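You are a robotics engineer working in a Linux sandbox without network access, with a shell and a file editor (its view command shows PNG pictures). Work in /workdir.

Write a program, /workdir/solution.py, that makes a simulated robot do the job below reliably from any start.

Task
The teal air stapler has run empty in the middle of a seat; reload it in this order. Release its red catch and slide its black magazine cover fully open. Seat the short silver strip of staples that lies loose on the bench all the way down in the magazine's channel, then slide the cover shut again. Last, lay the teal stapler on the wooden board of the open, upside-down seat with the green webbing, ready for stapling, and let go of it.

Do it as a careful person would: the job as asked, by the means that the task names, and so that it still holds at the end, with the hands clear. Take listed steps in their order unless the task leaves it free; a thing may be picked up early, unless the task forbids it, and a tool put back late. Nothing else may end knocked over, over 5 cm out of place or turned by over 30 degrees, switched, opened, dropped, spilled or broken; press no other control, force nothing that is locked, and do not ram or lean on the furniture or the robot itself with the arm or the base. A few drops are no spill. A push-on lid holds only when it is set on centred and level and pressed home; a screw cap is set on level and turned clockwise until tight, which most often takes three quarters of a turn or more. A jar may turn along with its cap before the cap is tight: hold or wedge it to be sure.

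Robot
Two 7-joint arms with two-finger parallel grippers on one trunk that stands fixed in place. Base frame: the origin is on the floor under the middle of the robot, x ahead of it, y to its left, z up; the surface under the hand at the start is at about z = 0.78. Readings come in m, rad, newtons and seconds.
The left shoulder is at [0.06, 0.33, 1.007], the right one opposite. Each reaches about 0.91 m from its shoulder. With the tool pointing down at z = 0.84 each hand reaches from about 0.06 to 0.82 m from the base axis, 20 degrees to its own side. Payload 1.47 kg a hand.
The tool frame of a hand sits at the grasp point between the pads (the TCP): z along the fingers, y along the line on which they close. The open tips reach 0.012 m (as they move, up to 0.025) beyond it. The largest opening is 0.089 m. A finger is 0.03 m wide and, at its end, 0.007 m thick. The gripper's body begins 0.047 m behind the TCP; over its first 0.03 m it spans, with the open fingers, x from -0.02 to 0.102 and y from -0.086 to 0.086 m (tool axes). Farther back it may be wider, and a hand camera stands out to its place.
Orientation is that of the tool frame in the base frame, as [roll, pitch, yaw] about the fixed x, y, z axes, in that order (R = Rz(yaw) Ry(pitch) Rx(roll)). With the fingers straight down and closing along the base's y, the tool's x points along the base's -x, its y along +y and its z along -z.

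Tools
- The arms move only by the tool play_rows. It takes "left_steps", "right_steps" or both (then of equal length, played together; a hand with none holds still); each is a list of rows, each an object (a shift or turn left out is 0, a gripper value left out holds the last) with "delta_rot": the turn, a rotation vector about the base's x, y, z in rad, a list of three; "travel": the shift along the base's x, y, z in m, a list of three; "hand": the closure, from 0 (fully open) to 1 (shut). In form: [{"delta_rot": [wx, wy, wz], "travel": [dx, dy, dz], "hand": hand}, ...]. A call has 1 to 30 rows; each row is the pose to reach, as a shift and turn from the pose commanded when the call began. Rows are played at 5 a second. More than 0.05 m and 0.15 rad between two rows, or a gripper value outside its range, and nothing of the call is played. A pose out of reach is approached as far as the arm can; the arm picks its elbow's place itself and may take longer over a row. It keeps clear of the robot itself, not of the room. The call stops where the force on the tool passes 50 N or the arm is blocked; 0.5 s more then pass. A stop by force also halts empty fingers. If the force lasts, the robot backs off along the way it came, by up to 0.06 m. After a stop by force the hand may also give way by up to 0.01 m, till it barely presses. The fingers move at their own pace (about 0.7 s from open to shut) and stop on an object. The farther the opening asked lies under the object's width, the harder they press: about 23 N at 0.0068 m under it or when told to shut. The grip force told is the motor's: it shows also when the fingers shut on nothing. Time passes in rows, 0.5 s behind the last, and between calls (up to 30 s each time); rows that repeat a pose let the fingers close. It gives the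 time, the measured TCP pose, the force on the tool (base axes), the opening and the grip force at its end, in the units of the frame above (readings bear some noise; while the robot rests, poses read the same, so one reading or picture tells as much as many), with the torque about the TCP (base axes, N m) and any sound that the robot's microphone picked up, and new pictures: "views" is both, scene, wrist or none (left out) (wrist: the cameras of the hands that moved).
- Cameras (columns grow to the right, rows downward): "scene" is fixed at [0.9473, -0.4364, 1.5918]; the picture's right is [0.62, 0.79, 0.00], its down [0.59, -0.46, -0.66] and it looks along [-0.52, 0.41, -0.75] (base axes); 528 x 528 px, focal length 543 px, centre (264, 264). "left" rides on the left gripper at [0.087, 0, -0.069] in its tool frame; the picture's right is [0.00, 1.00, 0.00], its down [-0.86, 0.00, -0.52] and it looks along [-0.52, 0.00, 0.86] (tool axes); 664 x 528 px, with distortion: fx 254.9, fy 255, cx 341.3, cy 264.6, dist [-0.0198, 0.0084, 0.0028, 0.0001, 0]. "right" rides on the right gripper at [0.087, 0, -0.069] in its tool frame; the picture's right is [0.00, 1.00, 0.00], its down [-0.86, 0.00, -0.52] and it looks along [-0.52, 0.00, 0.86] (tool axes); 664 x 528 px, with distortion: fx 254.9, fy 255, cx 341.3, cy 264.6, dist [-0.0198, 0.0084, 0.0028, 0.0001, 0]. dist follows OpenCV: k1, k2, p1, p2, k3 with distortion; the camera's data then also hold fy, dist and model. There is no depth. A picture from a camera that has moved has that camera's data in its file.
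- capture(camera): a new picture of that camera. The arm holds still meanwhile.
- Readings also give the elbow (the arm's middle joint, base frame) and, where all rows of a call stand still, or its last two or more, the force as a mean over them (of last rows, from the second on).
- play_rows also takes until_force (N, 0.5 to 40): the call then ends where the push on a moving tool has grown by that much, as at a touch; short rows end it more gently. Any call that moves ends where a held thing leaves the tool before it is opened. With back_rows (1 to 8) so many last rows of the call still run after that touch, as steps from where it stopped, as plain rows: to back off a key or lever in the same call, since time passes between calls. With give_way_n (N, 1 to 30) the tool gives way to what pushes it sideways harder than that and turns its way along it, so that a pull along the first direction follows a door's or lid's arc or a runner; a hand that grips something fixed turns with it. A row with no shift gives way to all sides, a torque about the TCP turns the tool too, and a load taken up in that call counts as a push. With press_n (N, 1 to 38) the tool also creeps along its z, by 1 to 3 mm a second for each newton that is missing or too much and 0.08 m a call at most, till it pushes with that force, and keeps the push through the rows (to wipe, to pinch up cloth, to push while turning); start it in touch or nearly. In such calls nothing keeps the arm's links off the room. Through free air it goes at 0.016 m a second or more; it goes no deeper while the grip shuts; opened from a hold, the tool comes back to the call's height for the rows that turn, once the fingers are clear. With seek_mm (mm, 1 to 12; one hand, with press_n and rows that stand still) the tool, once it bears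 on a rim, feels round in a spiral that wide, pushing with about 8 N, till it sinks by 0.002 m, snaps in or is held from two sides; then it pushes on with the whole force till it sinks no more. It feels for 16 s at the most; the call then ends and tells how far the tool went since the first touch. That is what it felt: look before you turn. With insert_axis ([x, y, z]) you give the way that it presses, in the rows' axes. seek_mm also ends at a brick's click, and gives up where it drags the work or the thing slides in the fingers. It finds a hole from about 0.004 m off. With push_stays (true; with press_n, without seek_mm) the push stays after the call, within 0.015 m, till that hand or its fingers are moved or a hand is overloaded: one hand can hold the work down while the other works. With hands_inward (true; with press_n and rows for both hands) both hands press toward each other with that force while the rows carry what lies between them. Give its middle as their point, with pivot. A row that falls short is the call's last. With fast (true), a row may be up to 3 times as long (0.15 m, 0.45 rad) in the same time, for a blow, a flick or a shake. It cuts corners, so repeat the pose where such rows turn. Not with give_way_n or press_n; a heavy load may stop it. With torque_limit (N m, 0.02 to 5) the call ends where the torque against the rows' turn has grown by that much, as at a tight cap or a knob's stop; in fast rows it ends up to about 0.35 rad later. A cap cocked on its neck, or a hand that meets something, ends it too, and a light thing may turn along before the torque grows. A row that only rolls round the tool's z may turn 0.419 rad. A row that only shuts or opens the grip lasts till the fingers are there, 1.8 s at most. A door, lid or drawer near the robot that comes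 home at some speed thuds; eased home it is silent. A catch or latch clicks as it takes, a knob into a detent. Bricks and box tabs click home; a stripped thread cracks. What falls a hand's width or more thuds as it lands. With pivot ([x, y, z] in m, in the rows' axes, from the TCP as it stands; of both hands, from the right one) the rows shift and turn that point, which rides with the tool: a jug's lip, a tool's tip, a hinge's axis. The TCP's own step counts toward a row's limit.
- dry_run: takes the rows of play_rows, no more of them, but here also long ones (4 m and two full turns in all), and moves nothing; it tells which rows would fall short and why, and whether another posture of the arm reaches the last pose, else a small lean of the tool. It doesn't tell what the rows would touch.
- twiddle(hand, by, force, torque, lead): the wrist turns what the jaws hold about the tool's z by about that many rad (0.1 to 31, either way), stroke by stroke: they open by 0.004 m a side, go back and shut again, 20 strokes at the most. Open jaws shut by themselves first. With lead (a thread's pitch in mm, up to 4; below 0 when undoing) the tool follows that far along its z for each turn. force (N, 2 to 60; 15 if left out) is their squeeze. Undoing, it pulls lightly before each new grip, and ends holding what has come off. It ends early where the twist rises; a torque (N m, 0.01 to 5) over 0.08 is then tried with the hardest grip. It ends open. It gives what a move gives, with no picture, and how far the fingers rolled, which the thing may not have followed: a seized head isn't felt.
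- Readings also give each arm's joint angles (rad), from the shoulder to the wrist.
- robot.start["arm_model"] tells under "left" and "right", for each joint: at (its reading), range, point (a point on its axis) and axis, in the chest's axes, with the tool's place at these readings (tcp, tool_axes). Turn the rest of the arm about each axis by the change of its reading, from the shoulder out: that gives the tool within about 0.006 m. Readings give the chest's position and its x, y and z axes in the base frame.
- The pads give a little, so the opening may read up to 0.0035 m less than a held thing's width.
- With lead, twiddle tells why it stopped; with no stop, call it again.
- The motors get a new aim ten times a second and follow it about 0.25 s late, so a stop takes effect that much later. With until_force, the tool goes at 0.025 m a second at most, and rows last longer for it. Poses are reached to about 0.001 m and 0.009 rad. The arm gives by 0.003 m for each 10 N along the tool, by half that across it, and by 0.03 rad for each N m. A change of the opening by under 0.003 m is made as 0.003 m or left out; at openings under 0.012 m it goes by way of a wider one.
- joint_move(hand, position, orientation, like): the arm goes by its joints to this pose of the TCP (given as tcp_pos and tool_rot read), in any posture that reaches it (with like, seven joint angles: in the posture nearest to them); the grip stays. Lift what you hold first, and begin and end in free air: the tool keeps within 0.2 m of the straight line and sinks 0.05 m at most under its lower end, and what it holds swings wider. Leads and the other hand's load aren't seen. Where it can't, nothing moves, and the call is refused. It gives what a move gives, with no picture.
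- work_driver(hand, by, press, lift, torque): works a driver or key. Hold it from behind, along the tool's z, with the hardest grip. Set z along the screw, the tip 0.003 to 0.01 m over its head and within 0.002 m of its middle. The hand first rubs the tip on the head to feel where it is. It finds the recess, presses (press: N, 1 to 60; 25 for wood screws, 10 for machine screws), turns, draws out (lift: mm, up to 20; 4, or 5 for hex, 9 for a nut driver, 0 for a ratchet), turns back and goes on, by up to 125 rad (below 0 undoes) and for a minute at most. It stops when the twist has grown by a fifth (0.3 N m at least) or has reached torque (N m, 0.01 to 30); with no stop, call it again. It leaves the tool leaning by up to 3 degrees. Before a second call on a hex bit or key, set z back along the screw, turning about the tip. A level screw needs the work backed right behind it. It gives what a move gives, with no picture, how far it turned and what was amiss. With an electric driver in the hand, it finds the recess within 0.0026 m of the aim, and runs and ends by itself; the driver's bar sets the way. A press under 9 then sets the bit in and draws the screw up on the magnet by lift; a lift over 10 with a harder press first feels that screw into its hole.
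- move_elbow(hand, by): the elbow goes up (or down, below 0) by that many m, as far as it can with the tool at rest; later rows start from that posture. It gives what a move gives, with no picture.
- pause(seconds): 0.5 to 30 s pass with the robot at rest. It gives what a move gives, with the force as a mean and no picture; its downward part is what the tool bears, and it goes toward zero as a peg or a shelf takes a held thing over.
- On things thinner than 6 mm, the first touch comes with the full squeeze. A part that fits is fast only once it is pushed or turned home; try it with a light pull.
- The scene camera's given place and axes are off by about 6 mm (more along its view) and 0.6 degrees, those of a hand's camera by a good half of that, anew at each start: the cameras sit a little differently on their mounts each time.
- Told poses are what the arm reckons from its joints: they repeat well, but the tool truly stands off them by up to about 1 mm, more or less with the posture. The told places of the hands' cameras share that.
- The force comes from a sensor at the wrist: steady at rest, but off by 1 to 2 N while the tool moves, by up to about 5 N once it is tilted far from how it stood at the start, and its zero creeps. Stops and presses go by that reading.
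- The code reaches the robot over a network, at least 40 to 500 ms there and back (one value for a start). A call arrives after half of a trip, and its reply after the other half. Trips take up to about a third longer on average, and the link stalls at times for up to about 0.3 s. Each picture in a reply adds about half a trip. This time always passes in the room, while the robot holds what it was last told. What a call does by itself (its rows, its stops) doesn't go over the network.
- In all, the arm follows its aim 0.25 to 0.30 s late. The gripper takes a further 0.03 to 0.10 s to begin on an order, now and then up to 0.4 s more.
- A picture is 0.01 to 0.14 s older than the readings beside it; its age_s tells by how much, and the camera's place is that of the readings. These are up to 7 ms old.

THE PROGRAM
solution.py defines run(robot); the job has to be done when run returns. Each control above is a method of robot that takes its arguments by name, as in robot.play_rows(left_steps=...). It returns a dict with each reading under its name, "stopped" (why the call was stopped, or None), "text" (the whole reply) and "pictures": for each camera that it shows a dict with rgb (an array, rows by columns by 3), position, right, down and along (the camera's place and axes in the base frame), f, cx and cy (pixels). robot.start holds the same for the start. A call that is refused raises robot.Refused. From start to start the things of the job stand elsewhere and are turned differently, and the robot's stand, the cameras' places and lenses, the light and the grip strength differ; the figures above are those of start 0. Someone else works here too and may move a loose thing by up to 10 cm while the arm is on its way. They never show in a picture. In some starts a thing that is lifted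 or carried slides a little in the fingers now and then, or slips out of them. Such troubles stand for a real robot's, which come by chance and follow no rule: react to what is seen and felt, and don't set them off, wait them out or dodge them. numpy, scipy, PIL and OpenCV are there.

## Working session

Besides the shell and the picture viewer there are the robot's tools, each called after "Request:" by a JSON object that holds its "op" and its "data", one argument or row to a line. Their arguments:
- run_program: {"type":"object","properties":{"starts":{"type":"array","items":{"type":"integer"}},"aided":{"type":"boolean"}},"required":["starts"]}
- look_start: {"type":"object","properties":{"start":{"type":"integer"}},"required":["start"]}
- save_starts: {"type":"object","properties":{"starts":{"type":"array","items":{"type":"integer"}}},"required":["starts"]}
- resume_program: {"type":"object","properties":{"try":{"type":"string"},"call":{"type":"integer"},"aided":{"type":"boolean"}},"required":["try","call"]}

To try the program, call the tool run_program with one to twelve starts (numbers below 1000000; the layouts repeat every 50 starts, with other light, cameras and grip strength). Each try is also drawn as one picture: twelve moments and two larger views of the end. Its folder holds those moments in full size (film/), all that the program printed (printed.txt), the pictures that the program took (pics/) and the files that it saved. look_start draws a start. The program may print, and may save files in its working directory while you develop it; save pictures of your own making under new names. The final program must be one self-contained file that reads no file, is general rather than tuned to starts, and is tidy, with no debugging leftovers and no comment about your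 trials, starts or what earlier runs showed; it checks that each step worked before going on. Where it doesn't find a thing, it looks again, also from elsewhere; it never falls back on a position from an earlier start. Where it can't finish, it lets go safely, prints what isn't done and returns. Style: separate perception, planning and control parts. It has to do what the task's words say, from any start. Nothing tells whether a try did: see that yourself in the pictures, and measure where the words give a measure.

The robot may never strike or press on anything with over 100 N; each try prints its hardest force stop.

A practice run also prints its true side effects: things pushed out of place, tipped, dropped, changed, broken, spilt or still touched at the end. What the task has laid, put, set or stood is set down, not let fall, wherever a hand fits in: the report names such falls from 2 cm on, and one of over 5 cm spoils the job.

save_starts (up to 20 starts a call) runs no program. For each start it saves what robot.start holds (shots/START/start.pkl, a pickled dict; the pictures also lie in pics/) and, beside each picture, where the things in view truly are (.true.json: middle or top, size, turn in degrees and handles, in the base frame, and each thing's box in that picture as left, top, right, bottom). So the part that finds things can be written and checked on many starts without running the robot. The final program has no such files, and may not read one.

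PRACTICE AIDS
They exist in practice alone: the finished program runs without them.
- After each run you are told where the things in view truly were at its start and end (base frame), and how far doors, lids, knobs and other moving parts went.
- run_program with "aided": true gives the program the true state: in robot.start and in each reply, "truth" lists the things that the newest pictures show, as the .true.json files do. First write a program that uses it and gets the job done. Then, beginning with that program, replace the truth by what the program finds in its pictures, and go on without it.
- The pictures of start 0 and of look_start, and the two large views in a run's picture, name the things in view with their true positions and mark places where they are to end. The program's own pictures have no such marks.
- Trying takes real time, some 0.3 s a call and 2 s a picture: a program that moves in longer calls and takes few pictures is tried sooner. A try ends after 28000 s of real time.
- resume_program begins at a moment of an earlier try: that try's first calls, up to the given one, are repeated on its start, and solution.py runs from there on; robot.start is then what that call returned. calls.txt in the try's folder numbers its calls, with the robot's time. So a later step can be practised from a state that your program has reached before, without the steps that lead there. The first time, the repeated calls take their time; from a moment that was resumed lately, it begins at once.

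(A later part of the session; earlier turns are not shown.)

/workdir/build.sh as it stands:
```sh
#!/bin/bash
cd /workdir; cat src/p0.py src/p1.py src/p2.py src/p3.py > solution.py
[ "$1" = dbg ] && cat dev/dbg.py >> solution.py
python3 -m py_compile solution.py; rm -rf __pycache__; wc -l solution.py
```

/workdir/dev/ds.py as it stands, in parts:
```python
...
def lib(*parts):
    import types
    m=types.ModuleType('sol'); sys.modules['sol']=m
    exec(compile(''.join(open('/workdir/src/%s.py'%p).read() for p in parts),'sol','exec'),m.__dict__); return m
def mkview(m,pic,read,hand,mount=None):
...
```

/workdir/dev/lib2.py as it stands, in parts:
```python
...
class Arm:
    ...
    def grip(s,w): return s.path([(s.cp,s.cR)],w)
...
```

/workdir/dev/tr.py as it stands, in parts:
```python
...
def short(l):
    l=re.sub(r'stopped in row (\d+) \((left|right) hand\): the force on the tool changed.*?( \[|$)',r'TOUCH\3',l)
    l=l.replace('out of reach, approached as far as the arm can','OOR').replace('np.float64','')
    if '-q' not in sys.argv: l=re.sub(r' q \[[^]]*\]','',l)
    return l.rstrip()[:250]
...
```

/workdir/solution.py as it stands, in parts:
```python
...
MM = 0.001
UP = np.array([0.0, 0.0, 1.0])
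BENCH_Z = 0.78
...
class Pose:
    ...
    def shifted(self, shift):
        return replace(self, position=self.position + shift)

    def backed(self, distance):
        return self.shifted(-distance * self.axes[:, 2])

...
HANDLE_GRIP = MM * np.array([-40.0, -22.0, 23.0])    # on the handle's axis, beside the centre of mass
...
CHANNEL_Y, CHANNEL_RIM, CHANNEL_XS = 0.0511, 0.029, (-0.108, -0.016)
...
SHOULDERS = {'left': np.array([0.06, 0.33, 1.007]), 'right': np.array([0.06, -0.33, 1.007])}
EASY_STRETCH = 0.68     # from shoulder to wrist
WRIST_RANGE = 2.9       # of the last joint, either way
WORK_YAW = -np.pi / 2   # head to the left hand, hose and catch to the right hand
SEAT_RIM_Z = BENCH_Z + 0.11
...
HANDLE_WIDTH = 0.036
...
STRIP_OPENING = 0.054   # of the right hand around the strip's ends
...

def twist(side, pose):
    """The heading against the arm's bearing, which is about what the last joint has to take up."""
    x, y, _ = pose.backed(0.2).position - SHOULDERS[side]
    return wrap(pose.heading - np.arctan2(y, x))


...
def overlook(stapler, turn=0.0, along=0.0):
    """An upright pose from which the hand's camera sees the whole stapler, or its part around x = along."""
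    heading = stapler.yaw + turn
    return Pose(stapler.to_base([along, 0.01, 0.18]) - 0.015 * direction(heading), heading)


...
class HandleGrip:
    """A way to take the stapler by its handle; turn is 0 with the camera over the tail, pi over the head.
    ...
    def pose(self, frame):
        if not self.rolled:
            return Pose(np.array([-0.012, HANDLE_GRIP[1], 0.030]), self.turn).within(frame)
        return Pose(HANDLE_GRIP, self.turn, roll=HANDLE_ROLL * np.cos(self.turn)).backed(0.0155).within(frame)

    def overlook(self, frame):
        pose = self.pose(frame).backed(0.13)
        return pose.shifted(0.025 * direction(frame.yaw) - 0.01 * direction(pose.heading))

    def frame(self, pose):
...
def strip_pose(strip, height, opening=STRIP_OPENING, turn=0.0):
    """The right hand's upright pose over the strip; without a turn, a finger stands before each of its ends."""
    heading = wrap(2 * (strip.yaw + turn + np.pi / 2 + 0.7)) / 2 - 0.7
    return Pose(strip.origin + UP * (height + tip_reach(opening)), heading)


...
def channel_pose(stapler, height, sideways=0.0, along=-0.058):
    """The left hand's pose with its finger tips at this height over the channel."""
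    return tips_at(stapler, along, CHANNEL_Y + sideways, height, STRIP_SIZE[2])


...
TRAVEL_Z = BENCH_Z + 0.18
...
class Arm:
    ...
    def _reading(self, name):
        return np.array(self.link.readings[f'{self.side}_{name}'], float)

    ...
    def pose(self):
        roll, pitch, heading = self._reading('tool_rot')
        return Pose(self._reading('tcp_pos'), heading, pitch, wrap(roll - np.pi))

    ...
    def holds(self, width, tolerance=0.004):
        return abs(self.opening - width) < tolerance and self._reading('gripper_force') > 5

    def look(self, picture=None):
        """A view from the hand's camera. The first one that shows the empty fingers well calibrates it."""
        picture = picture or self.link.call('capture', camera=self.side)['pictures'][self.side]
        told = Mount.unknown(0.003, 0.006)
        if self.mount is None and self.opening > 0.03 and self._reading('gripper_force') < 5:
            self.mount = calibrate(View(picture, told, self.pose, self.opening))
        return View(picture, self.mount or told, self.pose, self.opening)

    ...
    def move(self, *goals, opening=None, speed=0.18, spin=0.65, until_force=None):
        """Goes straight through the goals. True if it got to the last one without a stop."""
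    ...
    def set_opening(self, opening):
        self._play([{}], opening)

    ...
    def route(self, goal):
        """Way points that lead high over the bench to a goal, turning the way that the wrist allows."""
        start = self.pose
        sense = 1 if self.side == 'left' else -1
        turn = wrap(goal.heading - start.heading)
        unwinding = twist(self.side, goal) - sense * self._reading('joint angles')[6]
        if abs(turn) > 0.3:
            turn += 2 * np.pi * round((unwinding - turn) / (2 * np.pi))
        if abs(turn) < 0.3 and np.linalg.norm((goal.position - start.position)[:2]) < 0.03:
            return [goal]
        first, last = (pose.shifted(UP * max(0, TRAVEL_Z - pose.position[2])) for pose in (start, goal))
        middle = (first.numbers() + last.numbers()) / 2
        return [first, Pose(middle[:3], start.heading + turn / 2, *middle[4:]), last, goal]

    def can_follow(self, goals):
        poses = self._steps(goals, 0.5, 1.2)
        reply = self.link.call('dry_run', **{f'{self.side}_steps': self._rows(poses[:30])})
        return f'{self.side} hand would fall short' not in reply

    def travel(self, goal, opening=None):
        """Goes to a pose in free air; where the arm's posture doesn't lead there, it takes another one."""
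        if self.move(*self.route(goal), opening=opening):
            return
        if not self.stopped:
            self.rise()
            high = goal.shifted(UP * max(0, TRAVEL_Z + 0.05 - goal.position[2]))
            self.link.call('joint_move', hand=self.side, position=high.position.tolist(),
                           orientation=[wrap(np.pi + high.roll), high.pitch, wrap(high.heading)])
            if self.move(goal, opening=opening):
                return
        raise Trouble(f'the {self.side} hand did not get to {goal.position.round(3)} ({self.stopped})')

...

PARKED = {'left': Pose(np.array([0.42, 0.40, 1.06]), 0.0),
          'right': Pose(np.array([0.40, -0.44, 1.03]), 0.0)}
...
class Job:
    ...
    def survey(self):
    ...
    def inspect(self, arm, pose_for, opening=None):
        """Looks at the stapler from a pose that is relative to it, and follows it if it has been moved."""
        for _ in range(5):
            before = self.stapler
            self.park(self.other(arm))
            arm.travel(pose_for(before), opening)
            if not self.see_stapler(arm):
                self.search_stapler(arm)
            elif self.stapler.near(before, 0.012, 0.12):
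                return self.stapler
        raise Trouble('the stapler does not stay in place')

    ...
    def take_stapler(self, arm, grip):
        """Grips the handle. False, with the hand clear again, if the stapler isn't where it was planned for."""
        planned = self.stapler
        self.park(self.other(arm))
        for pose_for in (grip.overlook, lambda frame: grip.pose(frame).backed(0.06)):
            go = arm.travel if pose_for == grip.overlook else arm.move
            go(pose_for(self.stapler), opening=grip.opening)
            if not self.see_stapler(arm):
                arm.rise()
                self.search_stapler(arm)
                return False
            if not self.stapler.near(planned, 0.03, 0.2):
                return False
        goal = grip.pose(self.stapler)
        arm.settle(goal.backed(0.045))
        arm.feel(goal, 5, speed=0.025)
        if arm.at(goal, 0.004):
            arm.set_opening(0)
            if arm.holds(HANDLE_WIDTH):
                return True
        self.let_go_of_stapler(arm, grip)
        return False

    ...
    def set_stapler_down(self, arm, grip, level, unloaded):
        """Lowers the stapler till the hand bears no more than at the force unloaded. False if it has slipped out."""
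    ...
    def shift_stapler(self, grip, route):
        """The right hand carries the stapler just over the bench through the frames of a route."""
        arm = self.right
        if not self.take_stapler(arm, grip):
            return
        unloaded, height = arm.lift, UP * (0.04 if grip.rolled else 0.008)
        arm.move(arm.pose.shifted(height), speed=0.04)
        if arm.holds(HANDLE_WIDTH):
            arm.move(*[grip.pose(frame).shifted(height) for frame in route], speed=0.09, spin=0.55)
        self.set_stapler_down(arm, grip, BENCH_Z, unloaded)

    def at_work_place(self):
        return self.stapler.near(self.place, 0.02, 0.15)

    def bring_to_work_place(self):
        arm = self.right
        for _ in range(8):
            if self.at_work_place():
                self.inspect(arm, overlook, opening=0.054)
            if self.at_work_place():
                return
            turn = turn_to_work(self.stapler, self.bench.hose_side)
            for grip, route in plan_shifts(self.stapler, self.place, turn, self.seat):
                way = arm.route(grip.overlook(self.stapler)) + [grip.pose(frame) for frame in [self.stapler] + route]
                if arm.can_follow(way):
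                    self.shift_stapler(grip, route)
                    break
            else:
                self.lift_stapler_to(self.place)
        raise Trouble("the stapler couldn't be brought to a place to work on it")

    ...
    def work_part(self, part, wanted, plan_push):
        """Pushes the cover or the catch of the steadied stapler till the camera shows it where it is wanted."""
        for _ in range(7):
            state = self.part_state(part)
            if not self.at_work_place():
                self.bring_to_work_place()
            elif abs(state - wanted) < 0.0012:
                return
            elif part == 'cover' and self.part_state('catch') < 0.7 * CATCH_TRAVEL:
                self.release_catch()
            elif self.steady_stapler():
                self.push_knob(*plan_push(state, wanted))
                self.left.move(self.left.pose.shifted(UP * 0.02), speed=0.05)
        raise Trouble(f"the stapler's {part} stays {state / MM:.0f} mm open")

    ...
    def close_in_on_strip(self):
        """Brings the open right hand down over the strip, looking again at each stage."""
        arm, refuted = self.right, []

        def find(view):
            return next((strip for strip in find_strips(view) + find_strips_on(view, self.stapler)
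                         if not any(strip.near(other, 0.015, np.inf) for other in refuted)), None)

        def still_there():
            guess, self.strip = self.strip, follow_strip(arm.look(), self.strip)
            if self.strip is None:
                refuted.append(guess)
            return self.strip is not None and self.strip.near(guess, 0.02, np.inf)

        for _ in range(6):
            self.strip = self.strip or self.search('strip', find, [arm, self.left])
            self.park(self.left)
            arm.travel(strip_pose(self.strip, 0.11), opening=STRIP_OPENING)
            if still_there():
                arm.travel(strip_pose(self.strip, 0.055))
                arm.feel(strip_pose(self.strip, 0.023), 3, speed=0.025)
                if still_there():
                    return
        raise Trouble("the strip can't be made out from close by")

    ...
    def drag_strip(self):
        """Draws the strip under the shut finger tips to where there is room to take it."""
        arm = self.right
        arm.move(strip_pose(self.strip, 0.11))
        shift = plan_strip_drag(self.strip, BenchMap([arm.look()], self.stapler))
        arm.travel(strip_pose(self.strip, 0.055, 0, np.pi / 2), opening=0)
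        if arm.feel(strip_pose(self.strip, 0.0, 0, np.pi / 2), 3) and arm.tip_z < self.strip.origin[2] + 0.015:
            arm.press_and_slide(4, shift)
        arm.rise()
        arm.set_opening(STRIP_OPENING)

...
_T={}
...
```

Request:
{"op": "run_program", "data": {
  "starts": [13,0,3,21],
  "aided": true
}}

```text
start 13: the program ran to its end; ended at 236 s after 167 calls; force stops 0; side effects: none; picture: runs/023_start13/film.png
truly, at the start (base frame, m): magazine cover middle [0.647, -0.213, 0.813], slid to 0.0 (shut 0.0, open 0.095); staple strip middle [0.66, -0.34, 0.783], turned -28.0 degrees; teal stapler magazine top [0.7, -0.212, 0.797], turned -179.0 degrees; air stapler middle [0.637, -0.162, 0.803], turned -179.0 degrees; board of the open seat top [0.574, 0.308, 0.85], turned -121.0 degrees; teal stapler catch middle [0.571, -0.191, 0.816], slid to -0.0 (shut 0.0, open 0.01); loose thread middle [0.469, 0.045, 0.781]; stapler trigger middle [0.687, -0.177, 0.803], turned to -0.0 degrees (shut 0.0, open 17.0); loose thread middle [0.578, 0.0, 0.781]; seat cover edge middle [0.569, 0.31, 0.841], its own corners [[0.505, 0.628, 0.882], [0.251, 0.213, 0.882], [0.64, 0.012, 0.885], [0.869, 0.388, 0.886]], 36% lying open; open seat middle [0.572, 0.305, 0.817], turned -121.0 degrees; loose thread middle [0.731, -0.463, 0.781]; seat wadding middle [0.379, 0.421, 0.841], its own corners [[0.455, 0.57, 0.852], [0.281, 0.3, 0.854], [0.281, 0.243, 0.829], [0.493, 0.589, 0.829]], 86% lying open
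truly, at the end (base frame, m): magazine cover middle [0.496, -0.176, 0.813], slid to 0.0 (shut 0.0, open 0.095); staple strip middle [0.66, -0.34, 0.783], turned -28.0 degrees; teal stapler magazine top [0.5, -0.124, 0.797], turned -94.0 degrees; air stapler middle [0.444, -0.182, 0.803], turned -94.0 degrees; board of the open seat top [0.574, 0.308, 0.85], turned -121.0 degrees; stapler trigger middle [0.463, -0.134, 0.803], turned to -0.0 degrees (shut 0.0, open 17.0); teal stapler catch middle [0.467, -0.251, 0.816], slid to 0.0 (shut 0.0, open 0.01)
truly, parts that move: magazine cover slides from 0 (shut) to 95 (open) mm: 0 at the start, 0 to 0 on the way, 0 at the end; teal stapler catch slides from 0 (shut) to 10 (open) mm: -0 at the start, -0 to -0 on the way, 0 at the end; stapler trigger turns from 0 (shut) to 17 (open) degrees: -0 at the start, -0 to -0 on the way, -0 at the end
g27.2 | w36.0 F2.5 [40, -18, 27] t0 | w36.0 F-9.0 [41, -19, 27] t0 | w36.0 F-9.4 [41, -18, 26] t0 | w36.0 F-9.6 [41, -18, 27] t0
g27.6 | w36.0 F2.2 [40, -19, 28] t0 | w36.0 F-9.1 [40, -19, 28] t0 | w36.0 F-9.1 [39, -18, 28] t0 | w36.0 F-9.4 [40, -19, 27] t0
g27.5 | w36.0 F3.0 [40, -19, 27] t0 | w36.0 F-8.8 [41, -19, 27] t0 | w36.0 F-9.0 [40, -19, 26] t0 | w36.3 F-9.0 [42, -18, 30] t4
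g27.8 | w36.0 F0.8 [41, -19, 27] t0 | w36.0 F-9.1 [42, -19, 26] t0 | w36.0 F-9.4 [41, -19, 26] t0 | w36.0 F-9.0 [41, -20, 27] t0
g28.1 | w36.0 F-0.1 [41, -19, 26] t0 | w36.0 F-8.8 [40, -19, 26] t1 | w36.0 F-9.0 [40, -19, 25] t1 | w36.0 F-9.2 [40, -19, 26] t1
g28.0 | w36.0 F2.0 [41, -19, 28] t0 | w36.0 F-8.8 [41, -18, 27] t1 | w36.0 F-9.1 [41, -18, 27] t0 | w36.0 F-9.2 [41, -19, 28] t0
g27.6 | w36.0 F1.1 [41, -19, 27] t0 | w36.0 F-8.9 [41, -19, 26] t1 | w36.0 F-8.9 [41, -19, 27] t1 | w36.0 F-9.6 [41, -19, 27] t0

start 0: the program ran to its end; ended at 273 s after 167 calls; force stops 0; side effects: none; picture: runs/023_start0/film.png
truly, at the start (base frame, m): magazine cover middle [0.494, -0.198, 0.813], slid to 0.0 (shut 0.0, open 0.095); staple strip middle [0.61, -0.34, 0.783], turned -28.0 degrees; teal stapler magazine top [0.546, -0.205, 0.797], turned 173.0 degrees; air stapler middle [0.491, -0.146, 0.803], turned 173.0 degrees; board of the open seat top [0.524, 0.308, 0.85], turned -121.0 degrees; loose thread middle [0.419, 0.045, 0.781]; loose thread middle [0.528, 0.0, 0.781]; teal stapler catch middle [0.421, -0.164, 0.816], slid to -0.0 (shut 0.0, open 0.01); stapler trigger middle [0.538, -0.168, 0.803], turned to -0.0 degrees (shut 0.0, open 17.0); seat cover edge middle [0.519, 0.31, 0.841], its own corners [[0.455, 0.628, 0.882], [0.201, 0.213, 0.882], [0.59, 0.012, 0.885], [0.819, 0.388, 0.886]], 36% lying open; open seat middle [0.522, 0.305, 0.817], turned -121.0 degrees; seat wadding middle [0.329, 0.421, 0.841], its own corners [[0.405, 0.57, 0.852], [0.231, 0.3, 0.854], [0.231, 0.243, 0.829], [0.443, 0.589, 0.829]], 86% lying open
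truly, at the end (base frame, m): magazine cover middle [0.501, -0.181, 0.813], slid to 0.0 (shut 0.0, open 0.095); staple strip middle [0.61, -0.34, 0.783], turned -28.0 degrees; teal stapler magazine top [0.51, -0.13, 0.797], turned -100.0 degrees; air stapler middle [0.449, -0.182, 0.803], turned -100.0 degrees; board of the open seat top [0.524, 0.308, 0.85], turned -121.0 degrees; stapler trigger middle [0.473, -0.136, 0.803], turned to -0.0 degrees (shut 0.0, open 17.0); teal stapler catch middle [0.464, -0.252, 0.816], slid to 0.0 (shut 0.0, open 0.01); loose thread middle [0.739, -0.247, 0.781]; flat screwdriver middle [0.717, -0.374, 0.791], turned 132.0 degrees; air hose middle [0.317, -0.358, 0.562]; seat standing on its edge middle [0.601, -0.832, 1.022], turned -57.0 degrees
truly, parts that move: magazine cover slides from 0 (shut) to 95 (open) mm: 0 at the start, 0 to 0 on the way, 0 at the end; teal stapler catch slides from 0 (shut) to 10 (open) mm: -0 at the start, -0 to -0 on the way, 0 at the end; stapler trigger turns from 0 (shut) to 17 (open) degrees: -0 at the start, -0 to -0 on the way, -0 at the end
g22.9 | w36.0 F-0.7 [40, -19, 26] t0 | w36.0 F-10.0 [42, -18, 20] t10 | w36.0 F-10.1 [41, -19, 22] t9 | w36.0 F-10.4 [41, -19, 21] t9
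g23.0 | w36.0 F-0.6 [40, -19, 26] t0 | w36.0 F-9.1 [42, -19, 20] t11 | w36.0 F-10.3 [42, -19, 20] t11 | w36.0 F-10.6 [41, -18, 20] t11
g22.9 | w36.0 F-0.7 [40, -19, 27] t0 | w36.0 F-8.0 [42, -18, 21] t12 | w36.0 F-10.6 [42, -18, 20] t12 | w36.0 F-10.3 [42, -18, 20] t12
g23.6 | w36.0 F-0.8 [40, -19, 26] t0 | w36.0 F-8.4 [42, -19, 19] t12 | w36.0 F-10.4 [42, -18, 19] t12 | w36.0 F-10.9 [42, -18, 20] t12
g23.0 | w36.0 F0.1 [40, -18, 27] t0 | w36.0 F-9.4 [43, -18, 21] t10 | w36.0 F-10.2 [42, -19, 22] t10 | w36.0 F-10.1 [42, -19, 21] t10
g23.1 | w36.0 F2.1 [40, -19, 27] t0 | w36.0 F-9.2 [41, -19, 21] t11 | w36.0 F-10.5 [43, -19, 22] t11 | w36.0 F-10.5 [43, -19, 22] t11
g22.7 | w36.0 F-0.7 [39, -18, 26] t0 | w36.0 F-9.8 [41, -18, 21] t10 | w36.0 F-10.4 [41, -18, 20] t10 | w36.0 F-10.4 [41, -18, 21] t10

start 3: the program ran to its end; ended at 209 s after 161 calls; force stops 0; side effects: none; picture: runs/023_start3/film.png
truly, at the start (base frame, m): magazine cover middle [0.62, -0.077, 0.813], slid to 0.0 (shut 0.0, open 0.095); staple strip middle [0.71, -0.34, 0.783], turned -28.0 degrees; teal stapler magazine top [0.568, -0.087, 0.797], turned 11.0 degrees; air stapler middle [0.639, -0.125, 0.803], turned 11.0 degrees; board of the open seat top [0.624, 0.308, 0.85], turned -121.0 degrees; loose thread middle [0.519, 0.045, 0.781]; loose thread middle [0.628, 0.0, 0.781]; seat cover edge middle [0.619, 0.31, 0.841], its own corners [[0.555, 0.628, 0.882], [0.301, 0.213, 0.882], [0.69, 0.012, 0.885], [0.919, 0.388, 0.886]], 36% lying open; stapler trigger middle [0.587, -0.119, 0.803], turned to -0.0 degrees (shut 0.0, open 17.0); open seat middle [0.622, 0.305, 0.817], turned -121.0 degrees; seat wadding middle [0.429, 0.421, 0.841], its own corners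 [[0.505, 0.57, 0.852], [0.331, 0.3, 0.854], [0.331, 0.243, 0.829], [0.543, 0.589, 0.829]], 86% lying open; teal stapler catch middle [0.7, -0.086, 0.816], slid to -0.0 (shut 0.0, open 0.01)
truly, at the end (base frame, m): magazine cover middle [0.522, -0.182, 0.813], slid to 0.0 (shut 0.0, open 0.095); staple strip middle [0.71, -0.34, 0.783], turned -28.0 degrees; teal stapler magazine top [0.527, -0.13, 0.797], turned -96.0 degrees; air stapler middle [0.47, -0.186, 0.803], turned -96.0 degrees; board of the open seat top [0.624, 0.308, 0.85], turned -121.0 degrees; stapler trigger middle [0.491, -0.139, 0.803], turned to -0.0 degrees (shut 0.0, open 17.0); teal stapler catch middle [0.49, -0.256, 0.816], slid to 0.0 (shut 0.0, open 0.01); air hose middle [0.395, -0.286, 0.528]
truly, parts that move: magazine cover slides from 0 (shut) to 95 (open) mm: 0 at the start, 0 to 0 on the way, 0 at the end; stapler trigger turns from 0 (shut) to 17 (open) degrees: -0 at the start, -0 to -0 on the way, -0 at the end; teal stapler catch slides from 0 (shut) to 10 (open) mm: -0 at the start, -0 to -0 on the way, 0 at the end
g27.6 | w36.0 F2.3 [41, -20, 27] t0 | w36.0 F-9.3 [40, -19, 27] t0 | w36.0 F-9.3 [40, -19, 27] t0 | w36.0 F-9.4 [41, -19, 28] t0
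g27.5 | w36.0 F-0.1 [42, -20, 27] t0 | w36.0 F-9.3 [41, -19, 27] t0 | w36.0 F-9.3 [42, -20, 27] t0 | w36.0 F-9.5 [41, -19, 27] t0
g28.1 | w36.0 F2.5 [41, -19, 27] t0 | w36.0 F-9.5 [41, -20, 27] t0 | w36.0 F-9.3 [41, -19, 27] t0 | w36.0 F-9.4 [40, -20, 27] t0
g27.6 | w36.0 F-0.1 [41, -20, 28] t0 | w36.0 F-9.0 [40, -19, 28] t0 | w36.0 F-9.3 [40, -19, 28] t0 | w36.0 F-9.5 [41, -19, 27] t0
g28.0 | w36.0 F4.4 [40, -20, 28] t0 | w36.0 F-9.5 [41, -19, 28] t0 | w36.0 F-9.4 [41, -19, 27] t0 | w36.0 F-9.6 [40, -19, 27] t0
g27.9 | w36.0 F1.7 [41, -19, 28] t0 | w36.0 F-9.3 [41, -19, 28] t0 | w36.0 F-9.2 [42, -19, 28] t0 | w36.0 F-9.3 [42, -19, 28] t0
g27.3 | w36.0 F0.2 [40, -20, 28] t0 | w36.0 F-9.4 [40, -20, 28] t0 | w36.0 F-9.1 [41, -20, 28] t0 | w36.0 F-9.2 [41, -19, 28] t0

start 21: the program ran to its end; ended at 234 s after 165 calls; force stops 0; side effects: none; picture: runs/023_start21/film.png
truly, at the start (base frame, m): magazine cover middle [0.548, -0.29, 0.813], slid to 0.0 (shut 0.0, open 0.095); staple strip middle [0.66, -0.29, 0.783], turned -28.0 degrees; teal stapler magazine top [0.56, -0.238, 0.797], turned -103.0 degrees; air stapler middle [0.496, -0.287, 0.803], turned -103.0 degrees; board of the open seat top [0.574, 0.358, 0.85], turned -121.0 degrees; loose thread middle [0.469, 0.095, 0.781]; loose thread middle [0.578, 0.05, 0.781]; teal stapler catch middle [0.507, -0.359, 0.816], slid to -0.0 (shut 0.0, open 0.01); stapler trigger middle [0.523, -0.242, 0.803], turned to -0.0 degrees (shut 0.0, open 17.0); seat cover edge middle [0.569, 0.36, 0.841], its own corners [[0.505, 0.678, 0.882], [0.251, 0.263, 0.882], [0.64, 0.062, 0.885], [0.869, 0.438, 0.886]], 36% lying open; open seat middle [0.572, 0.355, 0.817], turned -121.0 degrees
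truly, at the end (base frame, m): magazine cover middle [0.504, -0.172, 0.813], slid to 0.0 (shut 0.0, open 0.095); staple strip middle [0.66, -0.29, 0.783], turned -28.0 degrees; teal stapler magazine top [0.507, -0.12, 0.797], turned -93.0 degrees; air stapler middle [0.452, -0.178, 0.803], turned -93.0 degrees; board of the open seat top [0.574, 0.358, 0.85], turned -121.0 degrees; stapler trigger middle [0.471, -0.13, 0.803], turned to -0.0 degrees (shut 0.0, open 17.0); teal stapler catch middle [0.475, -0.247, 0.816], slid to 0.0 (shut 0.0, open 0.01); loose thread middle [0.731, -0.413, 0.781]; seat standing on its edge middle [0.652, -0.782, 1.022], turned -57.0 degrees; air hose middle [0.383, -0.327, 0.526]
truly, parts that move: magazine cover slides from 0 (shut) to 95 (open) mm: 0 at the start, 0 to 0 on the way, 0 at the end; teal stapler catch slides from 0 (shut) to 10 (open) mm: -0 at the start, -0 to -0 on the way, 0 at the end; stapler trigger turns from 0 (shut) to 17 (open) degrees: -0 at the start, -0 to -0 on the way, -0 at the end
g27.5 | w36.0 F1.4 [39, -19, 26] t0 | w36.0 F-8.9 [39, -19, 27] t0 | w36.0 F-8.9 [40, -19, 26] t0 | w36.0 F-9.0 [40, -19, 26] t0
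g27.4 | w36.0 F0.8 [41, -18, 25] t0 | w36.0 F-8.9 [41, -19, 26] t0 | w36.0 F-8.9 [41, -18, 26] t0 | w36.0 F-8.8 [42, -18, 25] t0
g27.8 | w36.0 F0.9 [40, -18, 26] t0 | w36.0 F-8.2 [40, -18, 27] t0 | w36.0 F-8.8 [40, -19, 27] t0 | w36.0 F-8.7 [41, -19, 27] t0
g27.7 | w36.0 F0.8 [40, -19, 27] t0 | w36.0 F-8.7 [41, -19, 26] t0 | w36.0 F-8.8 [41, -18, 27] t0 | w36.0 F-8.8 [41, -19, 27] t0
g28.2 | w36.0 F0.8 [40, -19, 26] t0 | w36.0 F-8.6 [40, -18, 26] t0 | w36.0 F-9.0 [41, -18, 27] t3 | w36.0 F-8.9 [41, -19, 27] t3
g28.0 | w36.0 F0.8 [40, -19, 26] t0 | w36.0 F-8.7 [41, -18, 26] t0 | w36.0 F-8.7 [40, -19, 26] t0 | w36.0 F-8.8 [41, -18, 26] t0
g27.7 | w36.0 F0.8 [41, -18, 26] t0 | w36.0 F-8.9 [41, -18, 25] t0 | w36.0 F-8.7 [41, -18, 26] t0 | w36.0 F-8.9 [41, -19, 26] t0
```

```bash
cd /workdir && for d in runs/0{17,18,19,20,22}_*; do echo -n "$(basename $d): "; grep droop_in $d/trace.txt | sed 's/np.float64//; s/ *droop_in_hand //' | tr '\n' ' '; echo; done | cut -c1-100 | paste - - | column -t | head -40
```

```text
bash: column: command not found
```

```bash
cd /workdir && for d in runs/0{17,18,19,20,22}_*; do echo -n "$(basename $d): "; grep droop_in $d/trace.txt | sed 's/np.float64//; s/ *droop_in_hand //; s/\(\.[0-9]\)[0-9]*/\1/' | tr '\n' ' '; echo; done | paste - - - 
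```

```text
017_start13: ((5.5), 1) 	017_start14: ((3.5), 3) 	017_start3: ((5.0), 0) 
017_start6: 	018_start19: ((5.0), 3) 	018_start24: ((6.9), 0) 
018_start6: 	018_start7: ((9.5), 2) 	019_start1: ((3.0), 4) 
019_start10: ((7.0), 0) 	019_start2: ((4.5), 4) 	019_start4: ((4.5), 1) 
019_start5: ((9.5), 0) 	019_start6: ((6.0), 2) 	019_start8: ((5.0), 6) 
019_start9: ((6.5), 2) 	020_start11: ((7.0), 1) 	020_start12: ((8.6), 0) 
020_start15: ((4.0), 5) 	020_start16: ((-3.0), 11) 	020_start17: ((7.0), 0) 
020_start18: ((7.5), 2) 	020_start20: ((8.0), 3) 	020_start21: ((3.5), 1) 
020_start22: ((10.0), 0) 	020_start23: ((7.0), 1) 	020_start25: ((-7.1), 15) 
020_start26: ((3.0), 6) 	022_start0: ((-4.0), 14) 	022_start13: ((8.5), 3) ((8.5), 1) 
022_start15: ((1.0), 7) 	022_start21: ((7.4), 0) 	022_start3: ((10.0), 1) 
022_start6: ((4.5), 4) 		
```

```bash
cd /workdir && cat > dev/x_lift.py <<'EOF'

def run(robot):
    job=Job(robot); job.survey(); job.bring_to_work_place()
    arm=job.left; grip=HandleGrip(0.0)
    def state():
        arm.look(); t=_T['air stapler']
        loc=(np.array(t['centre'])-arm.pose.position)@arm.pose.axes*1000
        return 'F%.1f T%s %s t%d'%(arm.lift,((arm._reading('torque')-T0)@arm.pose.axes).round(2).tolist(),loc.round().astype(int).tolist(),t['tilt'])
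    for x in (-40,-43,-46,-49,-37):
        HANDLE_GRIP[0]=x*MM
        if not job.at_work_place(): job.bring_to_work_place()
        _so=arm.set_opening; T0=np.zeros(3)
        def so(o):
            if o==0: T0[:]=arm._reading('torque')
            _so(o)
        arm.set_opening=so
        ok=job.take_stapler(arm,grip); arm.set_opening=_so
        if not ok: print(x,'miss'); continue
        o=[str(x),'g%.1f'%arm._reading('gripper_force')]; un=arm.lift
        for dz in (0.04,0.08):
            if arm.holds(HANDLE_WIDTH):
                arm.move(arm.pose.shifted(UP*dz),speed=0.04); o.append(state())
        print(' | '.join(o))
        job.set_stapler_down(arm,grip,BENCH_Z,un)
EOF
./build.sh dbg; cat dev/x_lift.py >> solution.py
```

```text
1475 solution.py
```

Request:
{"op": "run_program", "data": {
  "starts": [0,25,22],
  "aided": true
}}

```text
start 0: the program ran to its end; ended at 212 s after 110 calls; force stops 0; side effects: none; picture: runs/024_start0/film.png
truly, at the start (base frame, m): magazine cover middle [0.494, -0.198, 0.813], slid to 0.0 (shut 0.0, open 0.095); staple strip middle [0.61, -0.34, 0.783], turned -28.0 degrees; teal stapler magazine top [0.546, -0.205, 0.797], turned 173.0 degrees; air stapler middle [0.491, -0.146, 0.803], turned 173.0 degrees; board of the open seat top [0.524, 0.308, 0.85], turned -121.0 degrees; loose thread middle [0.419, 0.045, 0.781]; loose thread middle [0.528, 0.0, 0.781]; teal stapler catch middle [0.421, -0.164, 0.816], slid to -0.0 (shut 0.0, open 0.01); stapler trigger middle [0.538, -0.168, 0.803], turned to -0.0 degrees (shut 0.0, open 17.0); seat cover edge middle [0.519, 0.31, 0.841], its own corners [[0.455, 0.628, 0.882], [0.201, 0.213, 0.882], [0.59, 0.012, 0.885], [0.819, 0.388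, 0.886]], 36% lying open; open seat middle [0.522, 0.305, 0.817], turned -121.0 degrees; seat wadding middle [0.329, 0.421, 0.841], its own corners [[0.405, 0.57, 0.852], [0.231, 0.3, 0.854], [0.231, 0.243, 0.829], [0.443, 0.589, 0.829]], 86% lying open
truly, at the end (base frame, m): magazine cover middle [0.499, -0.172, 0.813], slid to 0.0 (shut 0.0, open 0.095); staple strip middle [0.61, -0.34, 0.783], turned -28.0 degrees; teal stapler magazine top [0.505, -0.12, 0.797], turned -97.0 degrees; air stapler middle [0.447, -0.176, 0.803], turned -97.0 degrees; board of the open seat top [0.524, 0.308, 0.85], turned -121.0 degrees; stapler trigger middle [0.469, -0.128, 0.803], turned to -0.0 degrees (shut 0.0, open 17.0); teal stapler catch middle [0.466, -0.245, 0.816], slid to 0.0 (shut 0.0, open 0.01); flat screwdriver middle [0.717, -0.374, 0.791], turned 132.0 degrees; loose thread middle [0.739, -0.247, 0.781]; air hose middle [0.317, -0.356, 0.567]; seat standing on its edge middle [0.601, -0.832, 1.022], turned -57.0 degrees
truly, parts that move: magazine cover slides from 0 (shut) to 95 (open) mm: 0 at the start, 0 to 0.1 on the way, 0 at the end; teal stapler catch slides from 0 (shut) to 10 (open) mm: -0 at the start, -0 to -0 on the way, 0 at the end; stapler trigger turns from 0 (shut) to 17 (open) degrees: -0 at the start, -0 to -0 on the way, -0 at the end
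-40 | g23.1 | F-10.4 T[-0.2, -0.17, 0.19] [42, -19, 20] t12 | F-10.6 T[-0.18, -0.13, 0.16] [42, -18, 20] t12
-43 | g22.6 | F-10.5 T[-0.21, -0.04, 0.19] [45, -18, 20] t11 | F-10.7 T[-0.17, -0.03, 0.17] [45, -19, 20] t12
-46 | g22.0 | F-10.0 T[-0.18, -0.03, 0.07] [46, -18, 26] t0 | F-10.8 T[-0.2, -0.11, 0.19] [46, -18, 26] t0
-49 | g22.6 | F-9.8 T[-0.27, 0.03, 0.09] [45, -19, 39] t11 | F-10.4 T[-0.34, 0.01, 0.24] [44, -18, 43] t13
-37 | g22.5 | F-10.2 T[-0.21, -0.05, 0.13] [38, -18, 21] t13 | F-10.8 T[-0.18, -0.07, 0.12] [40, -19, 21] t13

start 25: the program ran to its end; ended at 183 s after 109 calls; force stops 0; side effects: none; picture: runs/024_start25/film.png
truly, at the start (base frame, m): magazine cover middle [0.452, -0.283, 0.813], slid to 0.0 (shut 0.0, open 0.095); staple strip middle [0.61, -0.34, 0.783], turned -28.0 degrees; teal stapler magazine top [0.481, -0.24, 0.797], turned -124.0 degrees; air stapler middle [0.404, -0.263, 0.803], turned -124.0 degrees; board of the open seat top [0.524, 0.308, 0.85], turned -121.0 degrees; teal stapler catch middle [0.389, -0.334, 0.816], slid to -0.0 (shut 0.0, open 0.01); loose thread middle [0.419, 0.045, 0.781]; stapler trigger middle [0.444, -0.23, 0.803], turned to -0.0 degrees (shut 0.0, open 17.0); loose thread middle [0.528, 0.0, 0.781]; loose thread middle [0.681, -0.463, 0.781]; flat screwdriver middle [0.717, -0.374, 0.791], turned 132.0 degrees; seat cover edge middle [0.519, 0.31, 0.841], its own corners [[0.455, 0.628, 0.882], [0.201, 0.213, 0.882], [0.59, 0.012, 0.885], [0.819, 0.388, 0.886]], 36% lying open; open seat middle [0.522, 0.305, 0.817], turned -121.0 degrees; seat standing on its edge middle [0.602, -0.832, 1.022], turned -57.0 degrees
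truly, at the end (base frame, m): magazine cover middle [0.505, -0.171, 0.813], slid to 0.0 (shut 0.0, open 0.095); staple strip middle [0.61, -0.34, 0.783], turned -28.0 degrees; teal stapler magazine top [0.507, -0.118, 0.797], turned -92.0 degrees; air stapler middle [0.454, -0.178, 0.803], turned -92.0 degrees; board of the open seat top [0.524, 0.308, 0.85], turned -121.0 degrees; stapler trigger middle [0.472, -0.129, 0.803], turned to -0.0 degrees (shut 0.0, open 17.0); teal stapler catch middle [0.479, -0.246, 0.816], slid to 0.0 (shut 0.0, open 0.01); loose thread middle [0.739, -0.247, 0.781]; flat screwdriver middle [0.717, -0.374, 0.791], turned 132.0 degrees; air hose middle [0.312, -0.365, 0.563]; seat standing on its edge middle [0.602, -0.832, 1.022], turned -57.0 degrees
truly, parts that move: magazine cover slides from 0 (shut) to 95 (open) mm: 0 at the start, 0 to 0 on the way, 0 at the end; teal stapler catch slides from 0 (shut) to 10 (open) mm: -0 at the start, -0 to -0 on the way, 0 at the end; stapler trigger turns from 0 (shut) to 17 (open) degrees: -0 at the start, -0 to -0 on the way, -0 at the end
-40 | g28.0 | F-10.0 T[-0.21, -0.04, 0.17] [41, -18, 19] t14 | F-10.2 T[-0.18, -0.11, 0.13] [42, -19, 19] t15
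-43 | g27.2 | F-10.4 T[-0.2, -0.08, 0.18] [44, -19, 20] t12 | F-10.1 T[-0.19, -0.19, 0.17] [45, -18, 20] t12
-46 | g27.7 | F-9.6 T[-0.25, -0.08, 0.23] [48, -18, 21] t10 | F-10.2 T[-0.2, -0.14, 0.17] [47, -18, 19] t11
-49 | g27.8 | F-8.8 T[-0.33, 0.11, 0.21] [48, -19, 34] t6 | F-10.0 T[-0.29, -0.05, 0.25] [47, -19, 36] t8
-37 | g28.2 | F-10.1 T[-0.13, -0.03, 0.17] [38, -18, 20] t15 | F-9.9 T[-0.17, -0.11, 0.13] [39, -18, 20] t15

start 22: the program ran to its end; ended at 187 s after 107 calls; force stops 0; side effects: none; picture: runs/024_start22/film.png
truly, at the start (base frame, m): magazine cover middle [0.629, -0.319, 0.813], slid to 0.0 (shut 0.0, open 0.095); staple strip middle [0.71, -0.39, 0.783], turned -28.0 degrees; teal stapler magazine top [0.628, -0.266, 0.797], turned -89.0 degrees; air stapler middle [0.579, -0.329, 0.803], turned -89.0 degrees; board of the open seat top [0.624, 0.258, 0.85], turned -121.0 degrees; loose thread middle [0.519, -0.005, 0.781]; loose thread middle [0.628, -0.05, 0.781]; teal stapler catch middle [0.607, -0.395, 0.816], slid to -0.0 (shut 0.0, open 0.01); seat cover edge middle [0.619, 0.26, 0.841], its own corners [[0.555, 0.578, 0.882], [0.301, 0.163, 0.882], [0.69, -0.038, 0.885], [0.919, 0.338, 0.886]], 36% lying open; stapler trigger middle [0.593, -0.279, 0.803], turned to -0.0 degrees (shut 0.0, open 17.0); open seat middle [0.622, 0.255, 0.817], turned -121.0 degrees
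truly, at the end (base frame, m): magazine cover middle [0.53, -0.171, 0.813], slid to 0.0 (shut 0.0, open 0.095); staple strip middle [0.71, -0.39, 0.783], turned -28.0 degrees; teal stapler magazine top [0.531, -0.118, 0.797], turned -91.0 degrees; air stapler middle [0.479, -0.179, 0.803], turned -91.0 degrees; board of the open seat top [0.624, 0.258, 0.85], turned -121.0 degrees; stapler trigger middle [0.495, -0.13, 0.803], turned to -0.0 degrees (shut 0.0, open 17.0); teal stapler catch middle [0.505, -0.247, 0.816], slid to 0.0 (shut 0.0, open 0.01)
truly, parts that move: magazine cover slides from 0 (shut) to 95 (open) mm: 0 at the start, 0 to 0 on the way, 0 at the end; teal stapler catch slides from 0 (shut) to 10 (open) mm: -0 at the start, -0 to -0 on the way, 0 at the end; stapler trigger turns from 0 (shut) to 17 (open) degrees: -0 at the start, -0 to -0 on the way, -0 at the end
-40 | g27.9 | F-9.6 T[-0.17, -0.04, 0.04] [38, -20, 27] t0 | F-9.3 T[-0.17, 0.0, 0.06] [39, -20, 26] t0
-43 | g27.7 | F-9.2 T[-0.23, -0.1, 0.05] [41, -20, 28] t0 | F-9.2 T[-0.22, -0.1, 0.06] [41, -20, 28] t0
-46 | g27.7 | F-9.4 T[-0.15, -0.04, 0.07] [46, -20, 28] t0 | F-9.9 T[-0.1, -0.04, 0.07] [45, -20, 28] t0
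-49 | g27.7 | F-8.7 T[-0.27, -0.09, 0.1] [43, -19, 40] t11 | F-9.6 T[-0.19, -0.19, 0.06] [44, -19, 40] t11
-37 | g27.5 | F-9.4 T[-0.19, -0.0, 0.02] [36, -19, 27] t0 | F-9.3 T[-0.18, -0.01, 0.03] [36, -20, 27] t0
```

```bash
cd /workdir && cat > dev/ed.py <<'EOF'
def sub(path, old, new):
    path='/workdir/src/'+path+'.py'
    s=open(path).read()
    assert s.count(old)==1, (path, old, s.count(old))
    open(path,'w').write(s.replace(old,new))
EOF
cd dev && python3 - <<'EOF'
from ed import sub
sub('p2','''EASY_STRETCH = 0.68     # from shoulder to wrist
''','''EASY_STRETCH = 0.68     # from shoulder to wrist
MOST_STRETCH = 0.70
''')
sub('p2','''def twist(side, pose):''','''def within_reach(side, pose, height=0.0):
    """A pose in free air, raised to at least a height and drawn in as far as the arm's reach asks."""
    pose = pose.shifted(UP * max(0, height - pose.position[2]))
    x, y, z = pose.backed(0.25).position - SHOULDERS[side]
    share = np.sqrt(max(MOST_STRETCH ** 2 - z ** 2, 0) / (x ** 2 + y ** 2))
    return pose.shifted(min(0, share - 1) * np.array([x, y, 0]))


def twist(side, pose):''')
sub('p3','''        first, last = (pose.shifted(UP * max(0, TRAVEL_Z - pose.position[2])) for pose in (start, goal))
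''','''        first, last = (within_reach(self.side, pose, TRAVEL_Z) for pose in (start, goal))
''')
sub('p3','''            high = goal.shifted(UP * max(0, TRAVEL_Z + 0.05 - goal.position[2]))
''','''            high = within_reach(self.side, goal, TRAVEL_Z + 0.05)
''')
sub('p3','''        pose = self.pose
        self.move(pose.shifted(UP * max(0, TRAVEL_Z + 0.05 - pose.position[2])))
''','''        self.move(within_reach(self.side, self.pose, TRAVEL_Z + 0.05))
''')
sub('p3','''            arm.travel(pose_for(before), opening)
''','''            arm.travel(within_reach(arm.side, pose_for(before)), opening)
''')
sub('p3','''        for pose_for in (grip.overlook, lambda frame: grip.pose(frame).backed(0.06)):
            go = arm.travel if pose_for == grip.overlook else arm.move
            go(pose_for(self.stapler), opening=grip.opening)
''','''        for go, pose_for in ((arm.travel, grip.overlook), (arm.move, lambda frame: grip.pose(frame).backed(0.06))):
            go(within_reach(arm.side, pose_for(self.stapler)), opening=grip.opening)
''')
sub('p3','''                way = arm.route(grip.overlook(self.stapler)) + [grip.pose(frame) for frame in [self.stapler] + route]
                if arm.can_follow(way):
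''','''                way = arm.route(within_reach(arm.side, grip.overlook(self.stapler)))
                if arm.can_follow(way + [grip.pose(frame) for frame in [self.stapler] + route]):
''')
sub('p3','''        arm = self.right
        for _ in range(8):
''','''        arm = self.right
        for _ in range(ATTEMPTS):
''')
sub('p3','''        for _ in range(7):
            state =''','''        for _ in range(ATTEMPTS):
            state =''')
sub('p3','''        for _ in range(7):
            depth =''','''        for _ in range(ATTEMPTS):
            depth =''')
sub('p3','''        for _ in range(6):
            laid =''','''        for _ in range(ATTEMPTS):
            laid =''')
sub('p3','''PARKED = {''','''ATTEMPTS = 12
PARKED = {''')
sub('p3','''            arm.travel(strip_pose(self.strip, 0.11), opening=STRIP_OPENING)
''','''            arm.travel(within_reach(arm.side, strip_pose(self.strip, 0.11)), opening=STRIP_OPENING)
''')
sub('p3','''        arm.move(strip_pose(self.strip, 0.11))
''','''        arm.move(within_reach(arm.side, strip_pose(self.strip, 0.11)))
''')
EOF
cd .. ; cat > dev/x_drop.py <<'EOF'

# forced losses of the strip; the scenario is picked by the place of the stapler at the start
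_cnt={'n':0}
def _drop(arm,w):
    arm.set_opening(w); arm.move(arm.pose.shifted(UP*0.001)); arm.set_opening(0); arm.look()
    print('   forced drop, strip', _T.get('staple strip'))
_lic=Job.lower_into_channel
def _lic2(self):
    n=_cnt['n']; _cnt['n']+=1
    if n<len(SCEN):
        side,h=SCEN[n]
        self.left.move(channel_pose(self.stapler,CHANNEL_RIM+0.043,side),speed=0.1)
        self.left.move(channel_pose(self.stapler,CHANNEL_RIM+h,side),speed=0.1)
        _drop(self.left,0.016)
    return _lic(self)
Job.lower_into_channel=_lic2
_sv=Job.survey
def _sv2(self):
    global SCEN
    _sv(self)
    k=int(round(_T['air stapler']['yaw']))
    SCEN={11:[(0.06,0.035),(0.025,0.03),(0.008,0.028)], -1:[(0.018,0.035),(0.0,0.04)], -179:[(0.005,0.03),(-0.006,0.03),(0.03,0.04)]}[k]
Job.survey=_sv2
EOF
./build.sh dbg; cat dev/x_drop.py >> solution.py
```

```text
1483 solution.py
```

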